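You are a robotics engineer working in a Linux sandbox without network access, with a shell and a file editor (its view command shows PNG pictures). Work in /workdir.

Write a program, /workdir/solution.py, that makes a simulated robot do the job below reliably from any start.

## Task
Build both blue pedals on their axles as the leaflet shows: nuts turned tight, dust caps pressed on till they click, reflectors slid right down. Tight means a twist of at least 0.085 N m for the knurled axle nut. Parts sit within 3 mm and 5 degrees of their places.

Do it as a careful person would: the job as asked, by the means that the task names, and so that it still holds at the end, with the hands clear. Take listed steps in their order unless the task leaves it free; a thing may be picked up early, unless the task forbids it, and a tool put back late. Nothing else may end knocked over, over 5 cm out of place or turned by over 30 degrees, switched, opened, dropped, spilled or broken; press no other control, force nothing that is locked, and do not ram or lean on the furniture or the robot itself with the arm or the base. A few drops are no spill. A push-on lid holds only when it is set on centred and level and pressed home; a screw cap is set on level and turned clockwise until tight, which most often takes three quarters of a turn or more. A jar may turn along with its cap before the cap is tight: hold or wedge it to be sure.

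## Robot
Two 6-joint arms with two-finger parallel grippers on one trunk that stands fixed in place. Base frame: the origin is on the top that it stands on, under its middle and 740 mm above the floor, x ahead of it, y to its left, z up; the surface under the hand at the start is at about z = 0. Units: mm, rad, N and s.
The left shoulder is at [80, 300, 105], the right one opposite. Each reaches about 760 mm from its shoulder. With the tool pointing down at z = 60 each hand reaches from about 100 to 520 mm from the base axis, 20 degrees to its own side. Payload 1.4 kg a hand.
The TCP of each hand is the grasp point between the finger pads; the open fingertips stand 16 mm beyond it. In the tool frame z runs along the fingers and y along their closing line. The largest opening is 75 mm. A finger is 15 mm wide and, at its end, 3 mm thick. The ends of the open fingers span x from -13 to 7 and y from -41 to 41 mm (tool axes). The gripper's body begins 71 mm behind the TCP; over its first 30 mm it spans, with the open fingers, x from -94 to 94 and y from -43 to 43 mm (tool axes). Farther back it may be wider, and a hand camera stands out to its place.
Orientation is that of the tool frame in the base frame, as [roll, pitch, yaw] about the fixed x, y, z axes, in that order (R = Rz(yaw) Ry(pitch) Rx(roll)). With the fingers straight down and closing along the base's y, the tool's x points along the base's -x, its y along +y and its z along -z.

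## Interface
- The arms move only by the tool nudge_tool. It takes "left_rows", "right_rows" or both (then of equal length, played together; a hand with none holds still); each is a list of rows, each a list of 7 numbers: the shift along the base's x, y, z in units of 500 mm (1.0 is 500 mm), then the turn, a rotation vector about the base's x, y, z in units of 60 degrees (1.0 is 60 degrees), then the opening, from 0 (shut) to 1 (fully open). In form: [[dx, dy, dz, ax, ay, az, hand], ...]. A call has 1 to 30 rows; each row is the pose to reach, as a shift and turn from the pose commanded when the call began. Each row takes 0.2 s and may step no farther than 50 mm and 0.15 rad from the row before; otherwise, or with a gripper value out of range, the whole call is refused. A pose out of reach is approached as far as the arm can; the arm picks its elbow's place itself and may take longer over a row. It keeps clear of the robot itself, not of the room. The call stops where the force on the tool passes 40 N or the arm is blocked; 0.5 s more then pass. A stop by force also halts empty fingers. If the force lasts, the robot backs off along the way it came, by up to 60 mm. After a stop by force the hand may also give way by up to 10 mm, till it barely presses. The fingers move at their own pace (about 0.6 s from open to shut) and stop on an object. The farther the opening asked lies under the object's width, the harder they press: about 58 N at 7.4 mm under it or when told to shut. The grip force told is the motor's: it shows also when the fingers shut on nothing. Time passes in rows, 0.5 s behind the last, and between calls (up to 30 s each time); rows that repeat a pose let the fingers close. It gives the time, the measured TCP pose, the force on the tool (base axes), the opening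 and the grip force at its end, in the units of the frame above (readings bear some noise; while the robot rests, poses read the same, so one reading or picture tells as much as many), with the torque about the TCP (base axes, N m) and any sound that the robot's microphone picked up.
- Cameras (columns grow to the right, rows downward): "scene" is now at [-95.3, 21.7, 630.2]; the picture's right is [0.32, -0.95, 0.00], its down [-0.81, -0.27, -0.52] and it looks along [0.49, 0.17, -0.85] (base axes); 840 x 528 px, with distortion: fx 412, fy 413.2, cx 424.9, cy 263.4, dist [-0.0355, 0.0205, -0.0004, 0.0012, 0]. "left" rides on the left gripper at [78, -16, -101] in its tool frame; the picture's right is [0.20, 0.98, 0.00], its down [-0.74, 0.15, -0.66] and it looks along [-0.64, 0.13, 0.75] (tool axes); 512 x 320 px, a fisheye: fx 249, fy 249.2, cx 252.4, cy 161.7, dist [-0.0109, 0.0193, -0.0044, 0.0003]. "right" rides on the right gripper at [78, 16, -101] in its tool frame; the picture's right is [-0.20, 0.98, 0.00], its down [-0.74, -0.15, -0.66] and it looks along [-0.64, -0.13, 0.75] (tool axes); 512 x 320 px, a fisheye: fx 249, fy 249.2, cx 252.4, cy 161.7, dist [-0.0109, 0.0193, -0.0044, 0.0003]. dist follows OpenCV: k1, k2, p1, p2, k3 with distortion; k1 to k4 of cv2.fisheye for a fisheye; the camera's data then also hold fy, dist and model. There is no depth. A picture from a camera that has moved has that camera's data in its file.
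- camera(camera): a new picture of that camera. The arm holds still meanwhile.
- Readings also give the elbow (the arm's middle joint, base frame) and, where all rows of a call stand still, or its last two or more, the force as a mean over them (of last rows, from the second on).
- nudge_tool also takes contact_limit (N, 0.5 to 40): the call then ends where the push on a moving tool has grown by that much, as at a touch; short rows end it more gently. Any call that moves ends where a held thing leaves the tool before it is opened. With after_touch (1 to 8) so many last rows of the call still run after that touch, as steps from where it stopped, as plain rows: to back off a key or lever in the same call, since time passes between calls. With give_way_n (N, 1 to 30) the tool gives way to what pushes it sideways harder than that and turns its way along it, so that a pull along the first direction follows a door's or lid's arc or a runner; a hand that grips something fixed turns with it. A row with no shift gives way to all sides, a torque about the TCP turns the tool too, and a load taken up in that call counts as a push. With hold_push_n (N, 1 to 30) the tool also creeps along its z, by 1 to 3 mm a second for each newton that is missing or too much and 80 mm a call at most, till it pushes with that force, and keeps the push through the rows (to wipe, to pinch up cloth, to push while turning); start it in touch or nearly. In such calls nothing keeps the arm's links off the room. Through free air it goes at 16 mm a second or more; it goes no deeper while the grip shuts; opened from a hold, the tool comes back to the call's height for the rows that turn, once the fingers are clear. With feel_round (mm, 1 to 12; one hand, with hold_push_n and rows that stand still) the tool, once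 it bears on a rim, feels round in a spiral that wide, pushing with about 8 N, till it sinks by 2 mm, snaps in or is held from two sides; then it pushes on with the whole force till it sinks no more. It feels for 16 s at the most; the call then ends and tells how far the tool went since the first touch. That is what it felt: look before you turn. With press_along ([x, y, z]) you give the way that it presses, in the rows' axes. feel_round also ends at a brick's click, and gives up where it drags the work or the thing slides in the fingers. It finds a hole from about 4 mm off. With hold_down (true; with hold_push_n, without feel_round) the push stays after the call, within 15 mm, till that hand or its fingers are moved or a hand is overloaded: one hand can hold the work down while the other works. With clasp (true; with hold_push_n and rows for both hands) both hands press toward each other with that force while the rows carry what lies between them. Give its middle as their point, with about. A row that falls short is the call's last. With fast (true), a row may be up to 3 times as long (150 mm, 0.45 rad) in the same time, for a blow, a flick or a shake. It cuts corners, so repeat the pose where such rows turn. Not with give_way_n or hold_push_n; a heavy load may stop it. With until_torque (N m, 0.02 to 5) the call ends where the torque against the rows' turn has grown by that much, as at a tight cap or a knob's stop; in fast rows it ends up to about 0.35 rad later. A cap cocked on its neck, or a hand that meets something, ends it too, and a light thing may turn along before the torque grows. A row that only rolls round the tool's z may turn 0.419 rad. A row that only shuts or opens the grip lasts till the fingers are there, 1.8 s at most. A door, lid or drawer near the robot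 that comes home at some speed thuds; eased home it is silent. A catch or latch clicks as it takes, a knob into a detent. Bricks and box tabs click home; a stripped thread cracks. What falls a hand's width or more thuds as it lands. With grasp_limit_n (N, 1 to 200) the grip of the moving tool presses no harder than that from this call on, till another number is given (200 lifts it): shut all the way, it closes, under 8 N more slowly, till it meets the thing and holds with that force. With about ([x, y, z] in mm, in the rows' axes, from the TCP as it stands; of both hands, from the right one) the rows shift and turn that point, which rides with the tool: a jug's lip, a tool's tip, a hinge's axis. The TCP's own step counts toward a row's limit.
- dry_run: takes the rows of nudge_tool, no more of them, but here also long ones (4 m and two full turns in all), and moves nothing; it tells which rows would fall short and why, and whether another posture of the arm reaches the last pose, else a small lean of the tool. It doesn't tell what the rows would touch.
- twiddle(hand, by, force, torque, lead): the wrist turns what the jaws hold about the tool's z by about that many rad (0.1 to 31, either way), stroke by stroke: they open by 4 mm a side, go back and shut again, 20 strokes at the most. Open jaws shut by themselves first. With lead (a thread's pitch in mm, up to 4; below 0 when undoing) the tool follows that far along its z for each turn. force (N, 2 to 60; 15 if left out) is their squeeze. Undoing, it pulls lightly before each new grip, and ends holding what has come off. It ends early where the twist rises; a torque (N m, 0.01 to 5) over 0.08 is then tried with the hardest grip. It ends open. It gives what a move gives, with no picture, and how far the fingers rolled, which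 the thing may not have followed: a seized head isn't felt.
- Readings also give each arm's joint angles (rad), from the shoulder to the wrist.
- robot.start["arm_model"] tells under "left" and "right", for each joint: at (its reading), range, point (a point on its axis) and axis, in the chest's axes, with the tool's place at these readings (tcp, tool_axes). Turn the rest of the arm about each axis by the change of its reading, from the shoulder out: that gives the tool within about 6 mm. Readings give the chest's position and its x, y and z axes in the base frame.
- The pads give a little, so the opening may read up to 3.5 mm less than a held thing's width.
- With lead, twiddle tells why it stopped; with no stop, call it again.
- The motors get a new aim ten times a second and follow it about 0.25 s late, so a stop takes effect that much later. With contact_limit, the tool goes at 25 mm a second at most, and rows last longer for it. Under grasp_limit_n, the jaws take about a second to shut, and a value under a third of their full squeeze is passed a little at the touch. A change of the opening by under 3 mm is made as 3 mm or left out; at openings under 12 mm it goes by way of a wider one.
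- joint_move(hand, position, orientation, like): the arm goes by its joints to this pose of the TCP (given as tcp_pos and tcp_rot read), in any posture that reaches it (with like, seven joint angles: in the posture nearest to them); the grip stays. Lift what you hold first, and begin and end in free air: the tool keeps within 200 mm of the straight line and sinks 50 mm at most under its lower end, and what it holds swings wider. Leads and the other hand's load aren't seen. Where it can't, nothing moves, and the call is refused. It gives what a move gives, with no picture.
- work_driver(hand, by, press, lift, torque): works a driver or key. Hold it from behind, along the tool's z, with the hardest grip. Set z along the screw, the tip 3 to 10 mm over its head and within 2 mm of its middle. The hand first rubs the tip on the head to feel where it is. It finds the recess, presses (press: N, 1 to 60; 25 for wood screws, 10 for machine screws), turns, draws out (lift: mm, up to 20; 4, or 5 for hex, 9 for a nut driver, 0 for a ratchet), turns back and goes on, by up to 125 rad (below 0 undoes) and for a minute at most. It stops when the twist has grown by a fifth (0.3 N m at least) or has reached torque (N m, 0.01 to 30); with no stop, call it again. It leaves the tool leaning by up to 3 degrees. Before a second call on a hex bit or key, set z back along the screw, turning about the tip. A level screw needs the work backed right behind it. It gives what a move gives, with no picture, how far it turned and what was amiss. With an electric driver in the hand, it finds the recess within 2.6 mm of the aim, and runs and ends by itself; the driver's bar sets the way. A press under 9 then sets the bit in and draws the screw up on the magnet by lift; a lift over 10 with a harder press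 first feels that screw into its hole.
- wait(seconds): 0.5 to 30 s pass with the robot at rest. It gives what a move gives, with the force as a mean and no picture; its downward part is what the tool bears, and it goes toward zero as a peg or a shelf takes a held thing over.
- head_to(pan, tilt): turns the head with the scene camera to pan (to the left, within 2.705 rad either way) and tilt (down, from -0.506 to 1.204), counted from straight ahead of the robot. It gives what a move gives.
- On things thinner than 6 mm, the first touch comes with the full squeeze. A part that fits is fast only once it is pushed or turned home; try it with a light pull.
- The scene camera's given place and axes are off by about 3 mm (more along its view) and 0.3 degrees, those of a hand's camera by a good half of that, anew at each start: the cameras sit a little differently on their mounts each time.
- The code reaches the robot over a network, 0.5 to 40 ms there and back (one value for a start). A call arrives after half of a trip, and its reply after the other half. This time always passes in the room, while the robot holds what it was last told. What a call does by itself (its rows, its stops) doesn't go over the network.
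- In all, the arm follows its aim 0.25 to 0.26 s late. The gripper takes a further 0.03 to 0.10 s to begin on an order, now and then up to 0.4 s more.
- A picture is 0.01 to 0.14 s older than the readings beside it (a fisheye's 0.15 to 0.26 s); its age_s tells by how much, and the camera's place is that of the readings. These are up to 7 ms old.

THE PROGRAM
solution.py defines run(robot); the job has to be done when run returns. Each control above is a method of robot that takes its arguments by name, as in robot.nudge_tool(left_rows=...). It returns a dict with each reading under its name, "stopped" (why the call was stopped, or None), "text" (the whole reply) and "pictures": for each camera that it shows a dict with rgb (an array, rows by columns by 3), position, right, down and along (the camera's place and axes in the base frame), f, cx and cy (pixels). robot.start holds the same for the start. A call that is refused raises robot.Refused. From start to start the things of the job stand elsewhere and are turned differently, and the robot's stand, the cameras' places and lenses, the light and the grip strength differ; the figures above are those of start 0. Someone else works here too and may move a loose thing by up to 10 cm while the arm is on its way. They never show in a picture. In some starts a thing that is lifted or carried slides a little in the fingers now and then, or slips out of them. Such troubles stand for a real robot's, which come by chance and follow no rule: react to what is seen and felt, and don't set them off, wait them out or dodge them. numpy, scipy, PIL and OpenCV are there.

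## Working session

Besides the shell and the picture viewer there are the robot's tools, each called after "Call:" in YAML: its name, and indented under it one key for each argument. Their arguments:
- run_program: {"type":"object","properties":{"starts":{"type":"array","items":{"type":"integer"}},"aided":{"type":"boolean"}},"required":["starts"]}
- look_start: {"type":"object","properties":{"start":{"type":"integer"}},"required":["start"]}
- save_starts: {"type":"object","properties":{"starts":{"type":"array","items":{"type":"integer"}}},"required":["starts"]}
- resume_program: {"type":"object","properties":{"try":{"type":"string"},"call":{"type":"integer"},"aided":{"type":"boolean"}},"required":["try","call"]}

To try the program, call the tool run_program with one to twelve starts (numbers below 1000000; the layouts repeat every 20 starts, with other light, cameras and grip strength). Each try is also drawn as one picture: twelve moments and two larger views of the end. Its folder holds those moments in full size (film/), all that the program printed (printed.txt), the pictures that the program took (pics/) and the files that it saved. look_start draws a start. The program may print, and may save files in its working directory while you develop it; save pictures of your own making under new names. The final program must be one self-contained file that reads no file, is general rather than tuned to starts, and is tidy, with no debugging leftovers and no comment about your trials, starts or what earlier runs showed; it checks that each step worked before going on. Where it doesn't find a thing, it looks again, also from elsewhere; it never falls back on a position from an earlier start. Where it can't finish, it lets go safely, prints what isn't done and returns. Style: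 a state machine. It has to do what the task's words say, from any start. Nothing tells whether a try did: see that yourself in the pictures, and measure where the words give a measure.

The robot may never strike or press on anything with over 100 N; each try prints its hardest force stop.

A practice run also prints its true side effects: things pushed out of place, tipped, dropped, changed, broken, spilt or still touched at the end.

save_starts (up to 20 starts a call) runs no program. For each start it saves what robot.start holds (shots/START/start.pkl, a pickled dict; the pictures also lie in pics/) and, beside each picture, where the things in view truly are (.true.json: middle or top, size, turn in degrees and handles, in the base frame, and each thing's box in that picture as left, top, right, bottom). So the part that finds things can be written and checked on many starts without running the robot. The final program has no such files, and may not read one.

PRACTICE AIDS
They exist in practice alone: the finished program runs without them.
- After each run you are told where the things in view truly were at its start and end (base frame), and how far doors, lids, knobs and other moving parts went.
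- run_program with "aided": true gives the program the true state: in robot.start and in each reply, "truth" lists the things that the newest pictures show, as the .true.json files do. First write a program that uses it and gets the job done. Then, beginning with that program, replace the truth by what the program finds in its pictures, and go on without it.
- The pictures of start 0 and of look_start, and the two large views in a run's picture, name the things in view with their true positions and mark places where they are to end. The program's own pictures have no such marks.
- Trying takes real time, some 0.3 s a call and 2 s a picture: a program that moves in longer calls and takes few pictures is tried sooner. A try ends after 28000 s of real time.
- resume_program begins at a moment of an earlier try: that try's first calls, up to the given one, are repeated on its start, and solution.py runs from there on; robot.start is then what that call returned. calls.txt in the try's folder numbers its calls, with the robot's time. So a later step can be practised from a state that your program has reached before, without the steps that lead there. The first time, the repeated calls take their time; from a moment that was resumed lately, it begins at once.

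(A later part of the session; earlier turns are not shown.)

```bash
cd /workdir && cat src/c_shapes.py src/d_world.py
```

```text
# ---------------------------------------------------------------- the things of the job

AXLE_SPACING, AXLE_TOP, SHOULDER, COLLAR = 70.0, 128.0, 106.0, 34.0
SLOT_SPACING = 37.2
RACK_PLACES = {"red": [(-110, 13), (110, 13)], "green": [(-165, 13), (165, 13)],
               "reflector": [(-54, 5), (-18, 5), (18, 5), (54, 5)]}
# kind: height of the fingertips above its foot, and its width between the fingers
GRIPS = {"red": (-1.5, 22.0), "green": (1.0, 19.0), "body": (66.5, 26.3), "nut": (2.0, 18.0), "cap": (6.0, 27.0),
         "reflector": (30.0, 7.0)}
PADS = np.array([2.0, 0.0, 12.0])
OBLONG = ("body", "reflector")
BOARDS = ("jig", "rack")


def finger_shape(sign):
    rings = ((16, -3.6, 2.7), (6, -13.0, 4.55), (-10, -25.1, 7.4), (-48, -53.0, 23.5))
    blade = [Hull([(x, sign * y, z) for z, far, thick in rings[i:i + 2] for x in (7, far) for y in (0, thick)])
             for i in range(3)]
    root = [Box(-20, sign * 11, 60, 30, -75, -48), Box(-20, -sign * 10, 62, 65, -75, -61)]
    return Shape(blade + root, [(blade[:2], "wood", FALLS)])


def jig_shape():
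    ends = (-AXLE_SPACING, AXLE_SPACING)
    collars = [Rod(x, 0, 15.0, 19.4, COLLAR) for x in ends]
    shafts = [Rod(x, 0, 12.0, COLLAR, SHOULDER) for x in ends]
    tips = [Rod(x, 0, 7.8, SHOULDER, AXLE_TOP) for x in ends]
    posts = [Box(x, y, 12.1, 5.6, 19.4, 49.9) for x in (-107.1, 107.1) for y in (-18.3, 18.3)]
    screws = np.vstack([circle(x, y, 20.4, 3.7) for x in (-121.1, 0, 121.1) for y in (-22.9, 22.9)])
    screws[:, 6] /= 2
    marks = [(rectangle(0, 0, 19.4, 259.8, 63.7), "wood", RISES), (screws, "blue", RISES)]
    marks += [(rectangle(*post.middle[:2], 49.9, 12.1, 5.6), "wood", RISES) for post in posts]
    return Shape([Box(0, 0, 259.8, 63.7, 0, 19.4)] + collars + shafts + tips + posts,
                 [(collars, "wood", FALLS), (tips, "wood", CHANGES)], marks)


def rack_shape():
    stands = [Rod(x, 0, 14, 0, z) for x, z in RACK_PLACES["red"] + RACK_PLACES["green"]]
    marks = [(rectangle(0, 0, 5.0, 370, 35.7), "wood", RISES), (rectangle(0, 0, 23.7, 150, 36), "wood", RISES)]
    return Shape([Box(0, 0, 370, 35.7, 0, 5.0), Box(0, 0, 150, 36, 0, 23.7)] + stands, [], marks)


def body_shape():
    solids = [Rod(0, 0, 28.0, 0, 10.5), Rod(0, 0, 19.6, 10.5, 70.1), Rod(0, 0, 26.3, 70.1, 78.0),
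              Box(0, 0, 60.8, 15.6, 0.7, 7.7), Box(0, 0, 60.8, 15.6, 56.6, 64.0)]
    solids += [Box(x, 0, 12.6, 23.7, 0.8, 64.1) for x in (-36.7, 36.7)]
    slots = [(rectangle(x, 0, 64.1, 8.0, 16.7), "light", FALLS) for x in (-SLOT_SPACING, SLOT_SPACING)]
    return Shape(solids, [(solids, "blue", RISES)], [(circle(0, 0, 75.4, 5.7), "light", FALLS)] + slots)


def bearing_shape(colour, diameter, height, seal, bore):
    marks = [(circle(0, 0, height, seal), channel, STRIPE) for channel in (colour, "dark")]
    marks += [(circle(0, 0, height - 0.8, bore), "steel", FALLS)]
    return Shape([Rod(0, 0, diameter, 0, height)], [], marks)


def nut_shape():
    rim, bore = circle(0, 0, 10.9, 8.55), circle(0, 0, 10.6, 3.9)
    marks = [(rim, "steel", RISES), (rim, "wood", CHANGES), (bore, "steel", FALLS), (bore, "light", FALLS)]
    far_marks = [(circle(0, 0, 10.2, 8.45), "steel", RISES), (circle(0, 0, 9.9, 3.7), "light", FALLS)]
    return Shape([Rod(0, 0, 17.1, 0, 10.9)], [], marks, far_marks)


def cap_shape():
    solids = [Rod(0, 0, 26.3, 0, 19.3)]
    return Shape(solids, [(solids, channel, FALLS) for channel in ("wood", "blue")])


def reflector_shape():
    rings = ((0, 2.5, 6.8), (2.5, 3.5, 7.9), (61.5, 3.5, 7.9), (64, 2.5, 6.8))
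    solids = [Hull([(i * x, j * y, z) for z, x, y in rings for i in (-1, 1) for j in (-1, 1)])]
    top, channels = rectangle(0, 0, 64, 5.0, 13.6), ("orange", "wood")
    return Shape(solids, [(solids, channel, RISES) for channel in channels],
                 [(top, channel, CHANGES) for channel in channels])


FINGERS = {sign: finger_shape(sign) for sign in (-1, 1)}
SHAPES = {"jig": jig_shape(), "rack": rack_shape(), "body": body_shape(), "nut": nut_shape(), "cap": cap_shape(),
          "red": bearing_shape("red", 22, 8, 8.62, 6.15), "green": bearing_shape("green", 19, 7, 6.72, 4.1),
          "reflector": reflector_shape()}


# ---------------------------------------------------------------- what is known of the room

class Thing:
    """A shape at a pose on its carrier: the table (None), a hand (its side) or another thing."""

    def __init__(self, kind, shape=None, carrier=None):
        self.kind, self.shape, self.base, self.carrier = kind, shape or SHAPES[kind], frame(), carrier


class Edges:
    """Edge samples of several things in one picture."""

    def __init__(self, table):
        self.points, self.tangents, self.weights = table[:, :3], table[:, 3:6], table[:, 6]
        self.channels, self.kinds, self.owners = table[:, 7:].astype(int).T
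        self.count = len(table)

    def values(self, picture, pixels, blur=0.0):
        """Each sample's own channel at its row of pixels."""
        values = np.zeros(pixels.shape[:2], np.float32)
        for index, channel in enumerate(Picture.CHANNELS):
            chosen = self.channels == index
            if chosen.any():
                values[chosen] = sampled(picture.plane(channel, blur), pixels[chosen])
        return values

    def best_channel(self, values):
        """A point that is sought in several channels counts by the best of them."""
        same = np.unique(np.c_[self.points, self.owners], axis=0, return_inverse=True)[1].ravel()
        best = np.zeros(self.count)
        np.maximum.at(best, same, values)
        return best[same]

    def responses(self, step, stripe):
        kinds = self.kinds[:, None]
        return np.select([kinds == STRIPE, kinds == CHANGES], [stripe, 0.7 * np.abs(step)], kinds * step)


class World:
    """One Gaussian estimate of the arms' errors, the cameras' mounts and the things' poses."""

    ARM_ERRORS = {"zero": ([0.0] * 6, [0.02, 0.015, 0.025, 0.04, 0.035, 0.04]),
                  "flex": ([0, 0.0008, 0.002, 0.003, 0, 0], [1e-6, 0.0005, 0.001, 0.003, 1e-6, 1e-6]),
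                  "play": (Arm.BACKLASH, [0.0012, 0.0007, 0.0006, 0.001, 0.001, 0.0009]),
                  "foot": ([5.0, 0, -2, 0, -0.01, 0], [6, 4, 4, 0.008, 0.012, 0.001]),
                  "mount": ([0.0] * 6, [1.8, 1.8, 2.5, 0.003, 0.003, 0.003]),
                  "slack": ([0.0] * 6, [0.0012, 0.0007, 0.0008, 0.0012, 0.0012, 0.0012])}
    CONTRAST = 22.0

    def __init__(self, start):
        self.arms = {side: Arm(start, side) for side in SIDES}
        self.x, self.covariance, self.blocks = np.zeros(0), np.zeros((0, 0)), {}
        self.things, self.mounts, self.fingers, self.table_colours = [], {}, {}, {}
        self.clutter, self.misses = 0.0, []
        self.forget("scene", [3, 3, 4, 0.005, 0.005, 0.005])
        for side, arm in self.arms.items():
            for name, (mean, spread) in self.ARM_ERRORS.items():
                self.forget((side, name), spread, mean)
            self.mounts[side] = inverse(arm.pose(arm.q)) @ Picture(side, start["pictures"][side]).told
            self.fingers[side] = [Thing("finger", FINGERS[sign], side) for sign in (-1, 1)]

    # ---- the estimate

    def forget(self, key, spread, mean=0.0):
        """Start a block of six unknowns afresh."""
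        if key not in self.blocks:
            self.blocks[key] = np.arange(6) + len(self.x)
            self.x, self.covariance = np.pad(self.x, (0, 6)), np.pad(self.covariance, (0, 6))
        block = self.blocks[key]
        self.x[block] = mean
        self.covariance[block], self.covariance[:, block] = 0, 0
        self.covariance[block, block] = np.square(spread) + 1e-12

    def loosen(self, key, spread, about=np.eye(4)):
        """Allow for an unknown shift and turn, along and about the axes of a frame on the thing."""
        axes, block = about[:3, :3], self.blocks[key]
        modes = np.block([[axes, np.cross(about[:3, 3], axes.T).T], [np.zeros((3, 3)), axes]]) * spread
        self.covariance[np.ix_(block, block)] += modes @ modes.T

    def moved(self, side, turned):
        """The small errors of the joints change as these turn."""
        block, spread = self.blocks[side, "slack"], np.array(self.ARM_ERRORS["slack"][1])
        kept = np.exp(-np.minimum(np.abs(turned) / 0.03, 0.12) - np.abs(turned).max() / 0.4)
        self.x[block] *= kept
        self.covariance[block] *= kept[:, None]
        self.covariance[:, block] *= kept
        self.loosen((side, "slack"), spread * np.sqrt(1 - kept ** 2))

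    def read(self, side, reply, commands=()):
        """Take in an arm's readings after a call."""
        arm, before = self.arms[side], self.arms[side].q
        arm.read(reply)
        arm.take_up_play(before, commands)
        self.moved(side, arm.q - before)

    def known(self, *kinds):
        return [thing for thing in self.things if thing.kind in kinds]

    def refuted(self, kind, places):
        """Whether a hand has twice failed to find this kind of thing at these places."""
        return sum(np.linalg.norm(places - place, axis=-1) < 10 for other, place in self.misses if other == kind) > 1

    def put(self, thing, base, spread, carrier=None):
        thing.base, thing.carrier = base, carrier
        self.forget(thing, spread)
        if thing not in self.things:
            self.things.append(thing)
        return thing

    def drop(self, thing):
        """Take a thing out of the estimate."""
        if thing in self.things:
            self.things.remove(thing)
            block = self.blocks.pop(thing)
            self.x = np.delete(self.x, block)
            self.covariance = np.delete(np.delete(self.covariance, block, 0), block, 1)
            self.blocks = {key: other - 6 * (other > block[0]) for key, other in self.blocks.items()}

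    # ---- poses

    def foot(self, side, x):
        place = self.arms[side].foot
        return frame(place) @ nudged(x[self.blocks[side, "foot"]]) @ frame(-place)

    def joint_errors(self, side, q, x):
        zero, flex, slack = (x[self.blocks[side, name]] for name in ("zero", "flex", "slack"))
        return zero + slack + flex * self.arms[side].weight_torque(q)

    def angles(self, side, x=None):
        """The angles of an arm's links: its readings, and the play of its joints."""
        return self.arms[side].q + self.arms[side].play * (self.x if x is None else x)[self.blocks[side, "play"]]

    def tool_at(self, side, q, x=None):
        """True pose of the tool at these angles."""
        x = self.x if x is None else x
        return self.foot(side, x) @ self.arms[side].pose(q + self.joint_errors(side, q, x))

    def joints_for(self, side, goal, seed=None):
        """Angles at which the tool truly has this pose, or None."""
        q = self.arms[side].joints_for(inverse(self.foot(side, self.x)) @ goal, seed)
        if q is None:
            return None
        return q - self.joint_errors(side, q - self.joint_errors(side, q, self.x), self.x)

    def pose(self, what, x=None):
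        """Pose of the table (None), a hand, a thing or the camera that took a picture."""
        x = self.x if x is None else x
        if what is None:
            return frame()
        if isinstance(what, str):
            return self.tool_at(what, self.angles(what, x), x)
        if isinstance(what, Thing):
            own = nudged(x[self.blocks[what]]) if what in self.blocks else frame()
            return self.pose(what.carrier, x) @ what.base @ own
        if what.name == "scene":
            return what.told @ nudged(x[self.blocks["scene"]])
        return self.pose(what.name, x) @ self.mount(what.name, x)

    def mount(self, side, x=None):
        return self.mounts[side] @ nudged((self.x if x is None else x)[self.blocks[side, "mount"]])

    def slopes(self, what, known):
        """How the pose of something shifts and turns with each unknown."""
        if what in known:
            return known[what]
        slopes, pose = np.zeros((6, len(self.x))), self.pose(what)
        keys, carrier = [], None
        if isinstance(what, str):
            keys = [(what, name) for name in self.ARM_ERRORS if name != "mount"]
        elif isinstance(what, Thing):
            keys, carrier = [what] * (what in self.blocks), what.carrier
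        elif what is not None:
            keys, carrier = (["scene"], None) if what.name == "scene" else ([(what.name, "mount")], what.name)
        if carrier is not None:
            slopes += self.slopes(carrier, known)
            slopes[:3] += np.cross(slopes[3:].T, pose[:3, 3] - self.pose(carrier)[:3, 3]).T
        for index in (index for key in keys for index in self.blocks[key]):
            x = self.x.copy()
            x[index] += 1e-6
            other = self.pose(what, x)
            spin = other[:3, :3] @ pose[:3, :3].T
            slopes[:, index] = np.r_[other[:3, 3] - pose[:3, 3], spin[2, 1], spin[0, 2], spin[1, 0]] * 1e6
        known[what] = slopes
        return slopes

    # ---- seeing

    def picture(self, name, data):
        picture = Picture(name, data)
        for side in SIDES:
            for finger, sign in zip(self.fingers[side], (-1, 1)):
                finger.base = frame((0, sign * self.arms[side].width / 2, 0))
        grid = np.mgrid[150:500:14, -250:330:14, 0:1].reshape(3, -1).T
        camera = self.pose(picture)
        pixels = picture.pixels(carry(inverse(camera), grid))
        pixels = pixels[picture.shows(pixels, 20)]
        pixels = pixels[np.isinf(self.depth(picture, picture.rays(pixels), self.x))]
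        if len(pixels) > 150:
            self.table_colours[name] = np.median(sampled(picture.rgb, pixels[None])[0], axis=0)
        picture.balance(self.table_colours.get(name, Picture.TABLE))
        return picture

    def depth(self, picture, rays, x, things=None):
        """How far rays of a camera go till they meet a known thing."""
        camera, depth = self.pose(picture, x), np.full(len(rays), np.inf)
        for thing in (self.things if things is None else things) + self.fingers.get(picture.name, []):
            view = inverse(self.pose(thing, x)) @ camera
            depth = np.minimum(depth, thing.shape.hit(view[:3, 3], rays @ view[:3, :3].T))
        return depth

    @staticmethod
    def projected(picture, view, points, tangents):
        """Pixels of edge points, and the way in across each edge."""
        pixels = picture.pixels(carry(view, points))
        along = unit(picture.pixels(carry(view, points + 0.05 * tangents)) - pixels)
        return pixels, np.c_[along[:, 1], -along[:, 0]]

    def edges(self, picture, things, x):
        """The edge samples that a picture should show of these things."""
        tables, rays, needs = [np.zeros((0, 10))], [np.zeros((0, 3, 3))], [np.zeros((0, 3))]
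        probes = np.array([-2.2, 0.35, 2.2, -0.35])[:, None]
        for owner, thing in enumerate(things):
            shape, view = thing.shape, inverse(self.pose(picture, x)) @ self.pose(thing, x)
            eye = inverse(view)[:3, 3]
            groups = [(np.vstack([solid.trace(eye) for solid in solids]), channel, kind, solids)
                      for solids, channel, kind in shape.outlines]
            marks = shape.far_marks if np.linalg.norm(eye) > 0.8 * picture.focal[0] else shape.marks
            groups += [(loop[unit(eye - loop[:, :3])[:, 2] > 0.2], channel, kind, None)
                       for loop, channel, kind in marks]
            for table, channel, kind, solids in groups:
                pixels, inward = self.projected(picture, view, table[:, :3], table[:, 3:6])
                shown = picture.shows(pixels)
                table, pixels, inward = table[shown], pixels[shown], inward[shown]
                fan = picture.rays((pixels[:, None] + probes * inward[:, None]).reshape(-1, 2))
                far = np.linalg.norm(table[:, :3] - eye, axis=1)
                need, fan = far[:, None] * [0.96, 0.985, 0.96], fan.reshape(-1, 4, 3)
                if solids:
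                    own = shape.hit(eye, fan.reshape(-1, 3) @ view[:3, :3], solids).reshape(-1, 4)
                    flip = np.isfinite(own[:, 0])
                    table[flip, 3:6] *= -1
                    own[flip], fan[flip] = own[flip][:, [2, 3, 0, 1]], fan[flip][:, [2, 3, 0, 1]]
                    need[:, 1:] = own[:, 1:3] - 0.5
                    rim = (np.isfinite(own) == [False, True, True, False]).all(1)
                    table, fan, need = table[rim], fan[rim], need[rim]
                labels = (list(Picture.CHANNELS).index(channel), kind, owner)
                tables.append(np.c_[table, np.tile(labels, (len(table), 1))])
                rays.append(fan[:, :3])
                needs.append(need)
        depth = self.depth(picture, np.vstack(rays).reshape(-1, 3), x).reshape(-1, 3)
        return Edges(np.vstack(tables)[(depth > np.vstack(needs)).all(1)])

    def linearised(self, picture, things, edges, x, known):
        """Pixels of edge samples, the way in, their range, and their slopes by each unknown."""
        camera = self.pose(picture, x)
        pixels, inward = np.zeros((2, edges.count, 2))
        ranges, slopes = np.zeros(edges.count), np.zeros((edges.count, 2, len(x)))
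        for owner, thing in enumerate(things):
            own, pose = edges.owners == owner, self.pose(thing, x)
            pixels[own], inward[own] = self.projected(picture, inverse(camera) @ pose,
                                                      edges.points[own], edges.tangents[own])
            points = carry(pose, edges.points[own])
            ranges[own] = np.linalg.norm(points - camera[:3, 3], axis=1)
            gradient = np.stack([picture.pixels(carry(inverse(camera), points + step)) - pixels[own]
                                 for step in np.eye(3) * 0.01], axis=2) * 100
            for what, origin, sign in ((thing, pose[:3, 3], 1), (picture, camera[:3, 3], -1)):
                lever = np.cross((points - origin)[:, None], gradient)
                slopes[own] += sign * np.concatenate([gradient, lever], axis=2) @ self.slopes(what, known)
        return pixels, inward, ranges, slopes

    def search(self, picture, edges, pixels, inward, slopes):
        """The likeliest of many random tries, from coarse to fine, in units of the spread."""
        share = edges.weights / edges.weights.sum()
        rows = (slopes * np.sqrt(share)[:, None, None]).reshape(-1, slopes.shape[2])
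        squares, modes = np.linalg.eigh(rows.T @ rows)
        sizes, modes = np.sqrt(np.abs(squares[:-9:-1])), modes.T[:-9:-1]
        if sizes[0] < 1.0:
            return np.zeros(slopes.shape[2])
        random, shifts = np.random.default_rng(0), (slopes @ modes.T).astype(np.float32)
        blur, best, spread = max(1.0, sizes[0] / 3.5), np.zeros((1, len(sizes))), np.full(len(sizes), 1.3)
        for _ in range(3 + 2 * int(np.log2(blur) + 0.7)):
            tries = np.vstack([best, best[random.integers(len(best), size=700)]
                               + random.normal(size=(700, len(sizes))) * spread * (sizes > blur / 5)])
            places = pixels[:, None] + (shifts @ tries.T.astype(np.float32)).transpose(0, 2, 1)
            outer, middle, inner = (edges.values(picture, places + step * (blur + 0.5) * inward[:, None],
                                                 round(blur * 0.8, 1)) for step in (-1, 0, 1))
            fits = edges.responses(inner - outer, 3 * (2 * middle - inner - outer)) / self.CONTRAST
            scores = 2.5 * edges.weights @ np.tanh(np.maximum(fits, -0.3)) - (tries ** 2).sum(1) / 2
            best = tries[np.argsort(-scores)[:12]]
            spread, blur = np.minimum(0.6, 0.8 * blur / (sizes + 1e-9)), max(1.0, blur / 1.5)
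        return best[0] @ modes

    def offsets(self, picture, edges, pixels, inward, reach):
        """How far in from each sample the picture has its edge, and how plainly."""
        steps = np.arange(-reach - 3, reach + 3.1, 0.5)
        line = pixels[:, None] + steps[:, None] * inward[:, None]
        along = (inward[:, ::-1] * [1, -1])[:, None]
        profile = sum(edges.values(picture, line + side * along) for side in (-1, 0, 1)) / 3
        response = edges.responses(6 * gaussian_filter1d(profile, 1.3, order=1),
                                   -30 * gaussian_filter1d(profile, 2.0, order=2)) / self.CONTRAST
        before, here, after = response[:, 5:-7], response[:, 6:-6], response[:, 7:-5]
        merit = np.where((here > before) & (here >= after), np.tanh(here / 1.5), 0)
        peak = np.arange(edges.count), (merit * np.exp(-(steps[6:-6] / reach) ** 2)).argmax(1)
        bend = np.minimum(before + after - 2 * here, -1e-6)
        offsets = (steps[6:-6] + 0.25 * (before - after) / bend)[peak]
        return np.clip(offsets, -reach, reach), np.clip(2.2 * merit[peak] - 0.25, 0, 1)

    def fit(self, picture, things):
        """Fit things to a picture: the estimate, its covariance, and each thing's match and evidence."""
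        z, information, known = np.zeros(len(self.x)), np.eye(len(self.x)), {}
        spread = np.sqrt(self.covariance.diagonal())[:, None]
        root = spread * np.linalg.cholesky(self.covariance / spread / spread.T + 1e-8 * information)
        match, evidence = np.zeros((2, len(things)))
        for reach in (None, 3.5, 2.5, 2.0):
            x = self.x + root @ z
            if reach != 2.0:
                edges = self.edges(picture, things, x)
            if edges.count < 4:
                return self.x, self.covariance, match * 0, evidence * 0
            pixels, inward, ranges, slopes = self.linearised(picture, things, edges, x, known)
            if reach is None:
                z = self.search(picture, edges, pixels, inward, slopes @ root)
                continue
            offsets, plain = self.offsets(picture, edges, pixels, inward, reach)
            rows = np.einsum("ij,ijk->ik", inward, slopes) @ root
            noise = np.hypot(0.25, 0.15 * picture.focal[0] / ranges)
            targets, misses = offsets + rows @ z, offsets
            for scale in (reach, reach / 2, reach / 3.5):
                weights = edges.weights * plain / noise ** 2 / (1 + (misses / scale) ** 2) ** 2
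                information = np.eye(len(z)) + rows.T @ (rows * weights[:, None])
                z = np.linalg.solve(information, rows.T @ (weights * targets))
                misses = targets - rows @ z
            evidence = np.bincount(edges.owners, edges.weights, len(things))
            hits = edges.best_channel(edges.weights * plain * np.exp(-(misses / (2.5 * noise)) ** 2))
            match = np.bincount(edges.owners, hits, len(things)) / (evidence + 1e-9)
        covariance = root @ np.linalg.solve(information, root.T)
        return self.x + root @ z, (covariance + covariance.T) / 2, match, evidence

    def observe(self, picture, things, least=0.45):
        """Take in what a picture shows of things; tells how well each one matched."""
        x, covariance, match, evidence = self.fit(picture, things)
        good = [thing for thing, value in zip(things, match) if value > least]
        if good and (evidence[match <= least] > 0).any():
            x, covariance, _, _ = self.fit(picture, good)
        if good:
            self.x, self.covariance = x, covariance
        return dict(zip(things, zip(match, evidence)))

    def in_sight(self, picture, thing):
        return self.edges(picture, [thing], self.x).weights.sum() > 3

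    def seek(self, picture, thing, spread, about=np.eye(4), gain=0.08, refine=True, least=0.4):
        """Fit one thing, as shifted if it then matches better by gain; tells whether it is seen."""
        least = max(least, 0.5 * (thing.kind == "body"))
        before = self.x, self.covariance.copy()
        *still, match, _ = self.fit(picture, [thing])
        self.loosen(thing, spread, about)
        *moved, better, evidence = self.fit(picture, [thing])
        has_moved = better[0] > max(least, match[0] + gain) and evidence[0] > 2
        self.x, self.covariance = moved if has_moved else still if refine and match[0] > least else before
        return has_moved or match[0] > least
```

```bash
cd /workdir && cat src/e_find.py src/f_room.py
```

```text
# ---------------------------------------------------------------- finding things on the table

CELL = 2.0
TABLE_GRID = np.mgrid[70:650:CELL, -440:440:CELL].transpose(1, 2, 0)

# kind: channel, its change from the table's value, and the height, length and width of the patch that it makes
PATCHES = {"jig": ("wood", 30, 19, 260, 64), "rack": ("wood", 25, 10, 370, 36), "body": ("blue", 90, 40, 70, 36),
           "cap": ("wood", -50, 12, 26, 26), "nut": ("steel", 25, 8, 16, 16), "red": ("red", 12, 7, 20, 20),
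           "green": ("green", 12, 6, 18, 18), "reflector": ("orange", 50, 25, 16, 16)}


def relief(world, things):
    """How high these things stand in each cell."""
    heights = np.zeros(TABLE_GRID.shape[:2], np.float32)
    for thing in things:
        pose = world.pose(thing)
        for solid in thing.shape.solids:
            corners, patch = carry(pose, solid.corners), np.zeros_like(heights)
            cells = np.int32((corners[:, :2] - TABLE_GRID[0, 0])[:, ::-1] / CELL * 16)
            cv2.fillConvexPoly(patch, cv2.convexHull(cells), corners[:, 2].max(), shift=4)
            heights = np.maximum(heights, patch)
    return heights


def top_view(world, picture, heights):
    """Evenly lit colours at these heights, the cells that no known thing hides, and how unlike the table they are."""
    shape = TABLE_GRID.shape[:2]
    rays = carry(inverse(world.pose(picture)), np.dstack([TABLE_GRID, np.broadcast_to(heights, shape)]).reshape(-1, 3))
    pixels = picture.pixels(rays)
    to_parts, depth = (world.depth(picture, unit(rays), world.x, world.known(*kinds)) for kinds in (GRIPS, BOARDS))
    free = (picture.shows(pixels) & np.isinf(to_parts) & (depth > np.linalg.norm(rays, axis=1) + 5)).reshape(shape)
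    colours = sampled(picture.rgb, pixels.reshape(TABLE_GRID.shape))
    smooth = cv2.GaussianBlur(colours, (0, 0), 1.0)
    unlike = np.abs(smooth @ Picture.CHANNELS["steel"]) * Picture.TABLE.sum() / (smooth.sum(2) + 10)
    bare = np.float32(free & np.isinf(depth).reshape(shape) & (unlike < 14))[..., None]
    around = cv2.blur(np.dstack([colours * bare, bare]), (61, 61)) + 0.01 * np.r_[Picture.TABLE, 1]
    return np.float32(colours * Picture.TABLE * around[..., 3:] / around[..., :3]), free, unlike


def clutter_heights(world, picture):
    """A careful guess of how high unknown things stand: leaflets rise steeply, the rest lies low."""
    colours, free, unlike = top_view(world, picture, 0.0)
    free = cv2.erode(np.uint8(free), np.ones((7, 7)))
    strange = cv2.morphologyEx(free * (unlike > 24), cv2.MORPH_OPEN, np.ones((4, 4)))
    paper = strange * (colours.min(2) > 115) * (TABLE_GRID[..., 0] > 400)
    paper, leaflets = cv2.morphologyEx(paper, cv2.MORPH_OPEN, np.ones((6, 6))), np.zeros_like(strange)
    for outline in cv2.findContours(paper, cv2.RETR_EXTERNAL, cv2.CHAIN_APPROX_SIMPLE)[0]:
        if cv2.contourArea(outline) > 400:
            cv2.fillConvexPoly(leaflets, cv2.convexHull(outline), 1)
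    return 25.0 * (strange | leaflets) + 3.5 * CELL * cv2.distanceTransform(leaflets, cv2.DIST_L2, 3)


def seeds(world, picture, kind, count):
    """Poses at which a view from above has the patch that a kind of thing would make."""
    channel, change, height, length, width = PATCHES[kind]
    floors = relief(world, world.known(*BOARDS)) * (length < 30)
    colours, free, unlike = top_view(world, picture, floors + height)
    view = np.float32(np.clip((colours - Picture.TABLE) @ Picture.CHANNELS[channel] / change, -0.3, 1) * free)
    crowd = np.maximum(view, cv2.morphologyEx(np.uint8(free & (unlike > 24)), cv2.MORPH_OPEN, np.ones((14, 14))))
    reach = int(length / 2 / CELL) + 8
    cells = np.mgrid[-reach:reach + 1, -reach:reach + 1].transpose(1, 2, 0) * CELL
    yaws = [0.0] if length == width else np.arange(0, np.pi, 24 / length)
    scores = []
    for yaw in yaws:
        beyond = np.abs(cells @ turn(UP * yaw)[:2, :2]) - [length / 2, width / 2]
        beyond = np.linalg.norm(cells, axis=2) - length / 2 if length == width else beyond.max(2)
        inner, outer = beyond < 0, (beyond > 3) & (beyond < 12)
        scores.append(cv2.filter2D(view, -1, inner / inner.sum()) - cv2.filter2D(crowd, -1, outer / outer.sum()))
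    open_table = cv2.dilate(np.float32(world.clutter), np.ones((length // 8,) * 2)) < 50
    open_table &= (floors < 25) & (np.abs(TABLE_GRID[..., 1]) < 385)
    best, turned = np.max(scores, axis=0) * open_table, np.argmax(scores, axis=0)
    best = np.where(world.refuted(kind, TABLE_GRID), 0, best)
    for _ in range(count):
        cell = np.unravel_index(best.argmax(), best.shape)
        if best[cell] < 0.15:
            return
        yield upright(*TABLE_GRID[cell], floors[cell], yaws[turned[cell]])
        best[np.linalg.norm(TABLE_GRID - TABLE_GRID[cell], axis=2) < width] = 0


def on_table(shift, yaw):
    """Spread of a thing that stands on the table."""
    return [shift, shift, 0.02, 1e-4, 1e-4, yaw]


def find(world, picture, thing):
    """Take a thing into the world where it matches a picture best; tells whether it is there."""
    kind, best = thing.kind, (0.5, None)
    spread = {"jig": on_table(4, 0.04), "rack": [14, 5, 0.02, 1e-4, 1e-4, 0.04], "body": on_table(8, 0.25),
              "reflector": on_table(8, 0.4)}.get(kind, on_table(4, 1e-4))
    turns = np.arange(4) * np.pi / 4 if kind in ("body", "reflector") else [0.0]
    taken = [world.pose(other)[:2, 3] for other in world.known(*GRIPS) if kind in GRIPS]
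    for seed in list(seeds(world, picture, kind, 16 if len(turns) == 1 else 4)):
        for yaw in turns:
            world.put(thing, seed @ upright(0, 0, 0, yaw), spread)
            x, _, match, evidence = world.fit(picture, [thing])
            score, pose = match[0] * evidence[0] / (evidence[0] + 1), world.pose(thing, x)
            apart = all(np.linalg.norm(pose[:2, 3] - place) > 15 for place in taken)
            if score > best[0] and evidence[0] > 4 and apart:
                best = score, pose
        if best[0] > 0.65:
            break
    world.drop(thing)
    if best[1] is not None:
        world.observe(picture, [world.put(thing, best[1], spread)], 0.0)
    return best[1] is not None


def find_tipped(world, picture, body):
    """The same for a pedal body that leans on something or lies flat."""
    shape, camera, best = body.shape, world.pose(picture), (0.55, None)
    taken = [carry(world.pose(other), shape.middle) for other in world.known("body")]
    inside = [(x, 0, z) for x in (-SLOT_SPACING, 0, SLOT_SPACING) for z in (10, 25, 40, 55)]

    def put(pose):
        world.loosen(world.put(body, pose, np.zeros(6)), [10, 10, 2, 0.2, 0.05, 0.25], inverse(pose) @ level(pose))
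        return [body]

    for seed, yaw, tilt in product(seeds(world, picture, "body", 4), np.arange(8) * np.pi / 4, (0.52, 1.05, 1.57)):
        axes, sight = seed[:3, :3] @ turn(UP * yaw) @ turn((tilt, 0, 0)), carry(seed, shape.middle) - camera[:3, 3]
        height = ((shape.middle - shape.corners) @ axes[2]).max()
        middle = camera[:3, 3] + sight * (height - camera[2, 3]) / sight[2]
        x, _, match, evidence = world.fit(picture, put(frame(middle, axes) @ frame(-shape.middle)))
        score, pose = match[0] * evidence[0] / (evidence[0] + 1), world.pose(body, x)
        pixels = picture.pixels(carry(inverse(camera) @ pose, inside))
        red, green, blue = np.median(sampled(picture.rgb, pixels[None])[0], axis=0)
        apart = all(np.linalg.norm(carry(pose, shape.middle) - place) > 22 for place in taken)
        if score > best[0] and blue > 1.2 * max(red, green) and apart:
            best = score, pose
    world.drop(body)
    if best[1] is not None:
        world.observe(picture, put(best[1]), 0.0)
    return best[1] is not None


# ---------------------------------------------------------------- room to move

def lattice(*spans):
    return np.stack(np.meshgrid(*(np.linspace(*span) for span in spans)), axis=-1).reshape(-1, 3)


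def gripper_points(side, width):
    """Points on the fingers, the gripper, its camera and the wrist, in the tool's axes."""
    points = []
    for sign, finger in FINGERS.items():
        blade = np.vstack([solid.edges[::2, :3] for solid in finger.solids[:3]] + [finger.solids[0].corners])
        root = lattice((-94, 10, 14), (-4 * sign, 26 * sign, 5), (-46, -46, 1))
        points.append(np.vstack([blade, root]) + (0, sign * width / 2, 0))
    camera = -16 if side == "left" else 16
    points += [lattice((-94, 12, 13), (-44, 44, 11), (-62, -62, 1)),
               lattice((-97, 12, 13), (-44, 44, 11), (-71, -71, 1)),
               lattice((10, 66, 8), (camera - 10, camera + 10, 3), (-104, -104, 1)),
               lattice((66, 98, 5), (camera - 12, camera + 12, 4), (-96, -120, 4)),
               lattice((-97, -12, 4), (-40, 40, 4), (-90, -140, 3)),
               lattice((-115, -10, 4), (-32, 32, 3), (-150, -260, 4))]
    return np.vstack(points)


class Room:
    """Heights of everything that stands on the table, grown by several margins."""

    MARGINS = (1, 3, 6, 10, 16, 26)

    def __init__(self, world, without=()):
        standing = [thing for thing in world.things if thing not in without and thing.carrier not in SIDES]
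        heights = np.float32(np.maximum(world.clutter, relief(world, standing)))
        discs = [cv2.getStructuringElement(cv2.MORPH_ELLIPSE, (int(margin / CELL) * 2 + 1,) * 2)
                 for margin in self.MARGINS]
        self.heights = np.array([cv2.dilate(heights, disc) + margin for disc, margin in zip(discs, self.MARGINS)])

    def gaps(self, points):
        """For each margin, how far the points stay above what is under them."""
        cells = np.clip(np.rint((points[:, :2] - TABLE_GRID[0, 0]) / CELL).astype(int), 0,
                        np.array(TABLE_GRID.shape[:2]) - 1)
        return (points[:, 2] - self.heights[:, cells[:, 0], cells[:, 1]]).min(1)

    def clearance(self, points):
        """The widest margin that these points keep."""
        kept = (self.gaps(points) > 0).sum()
        from_head_pole = np.linalg.norm(points[:, :2], axis=1).min() - 40
        return min(self.MARGINS[kept - 1] if kept else 0, from_head_pole)
```

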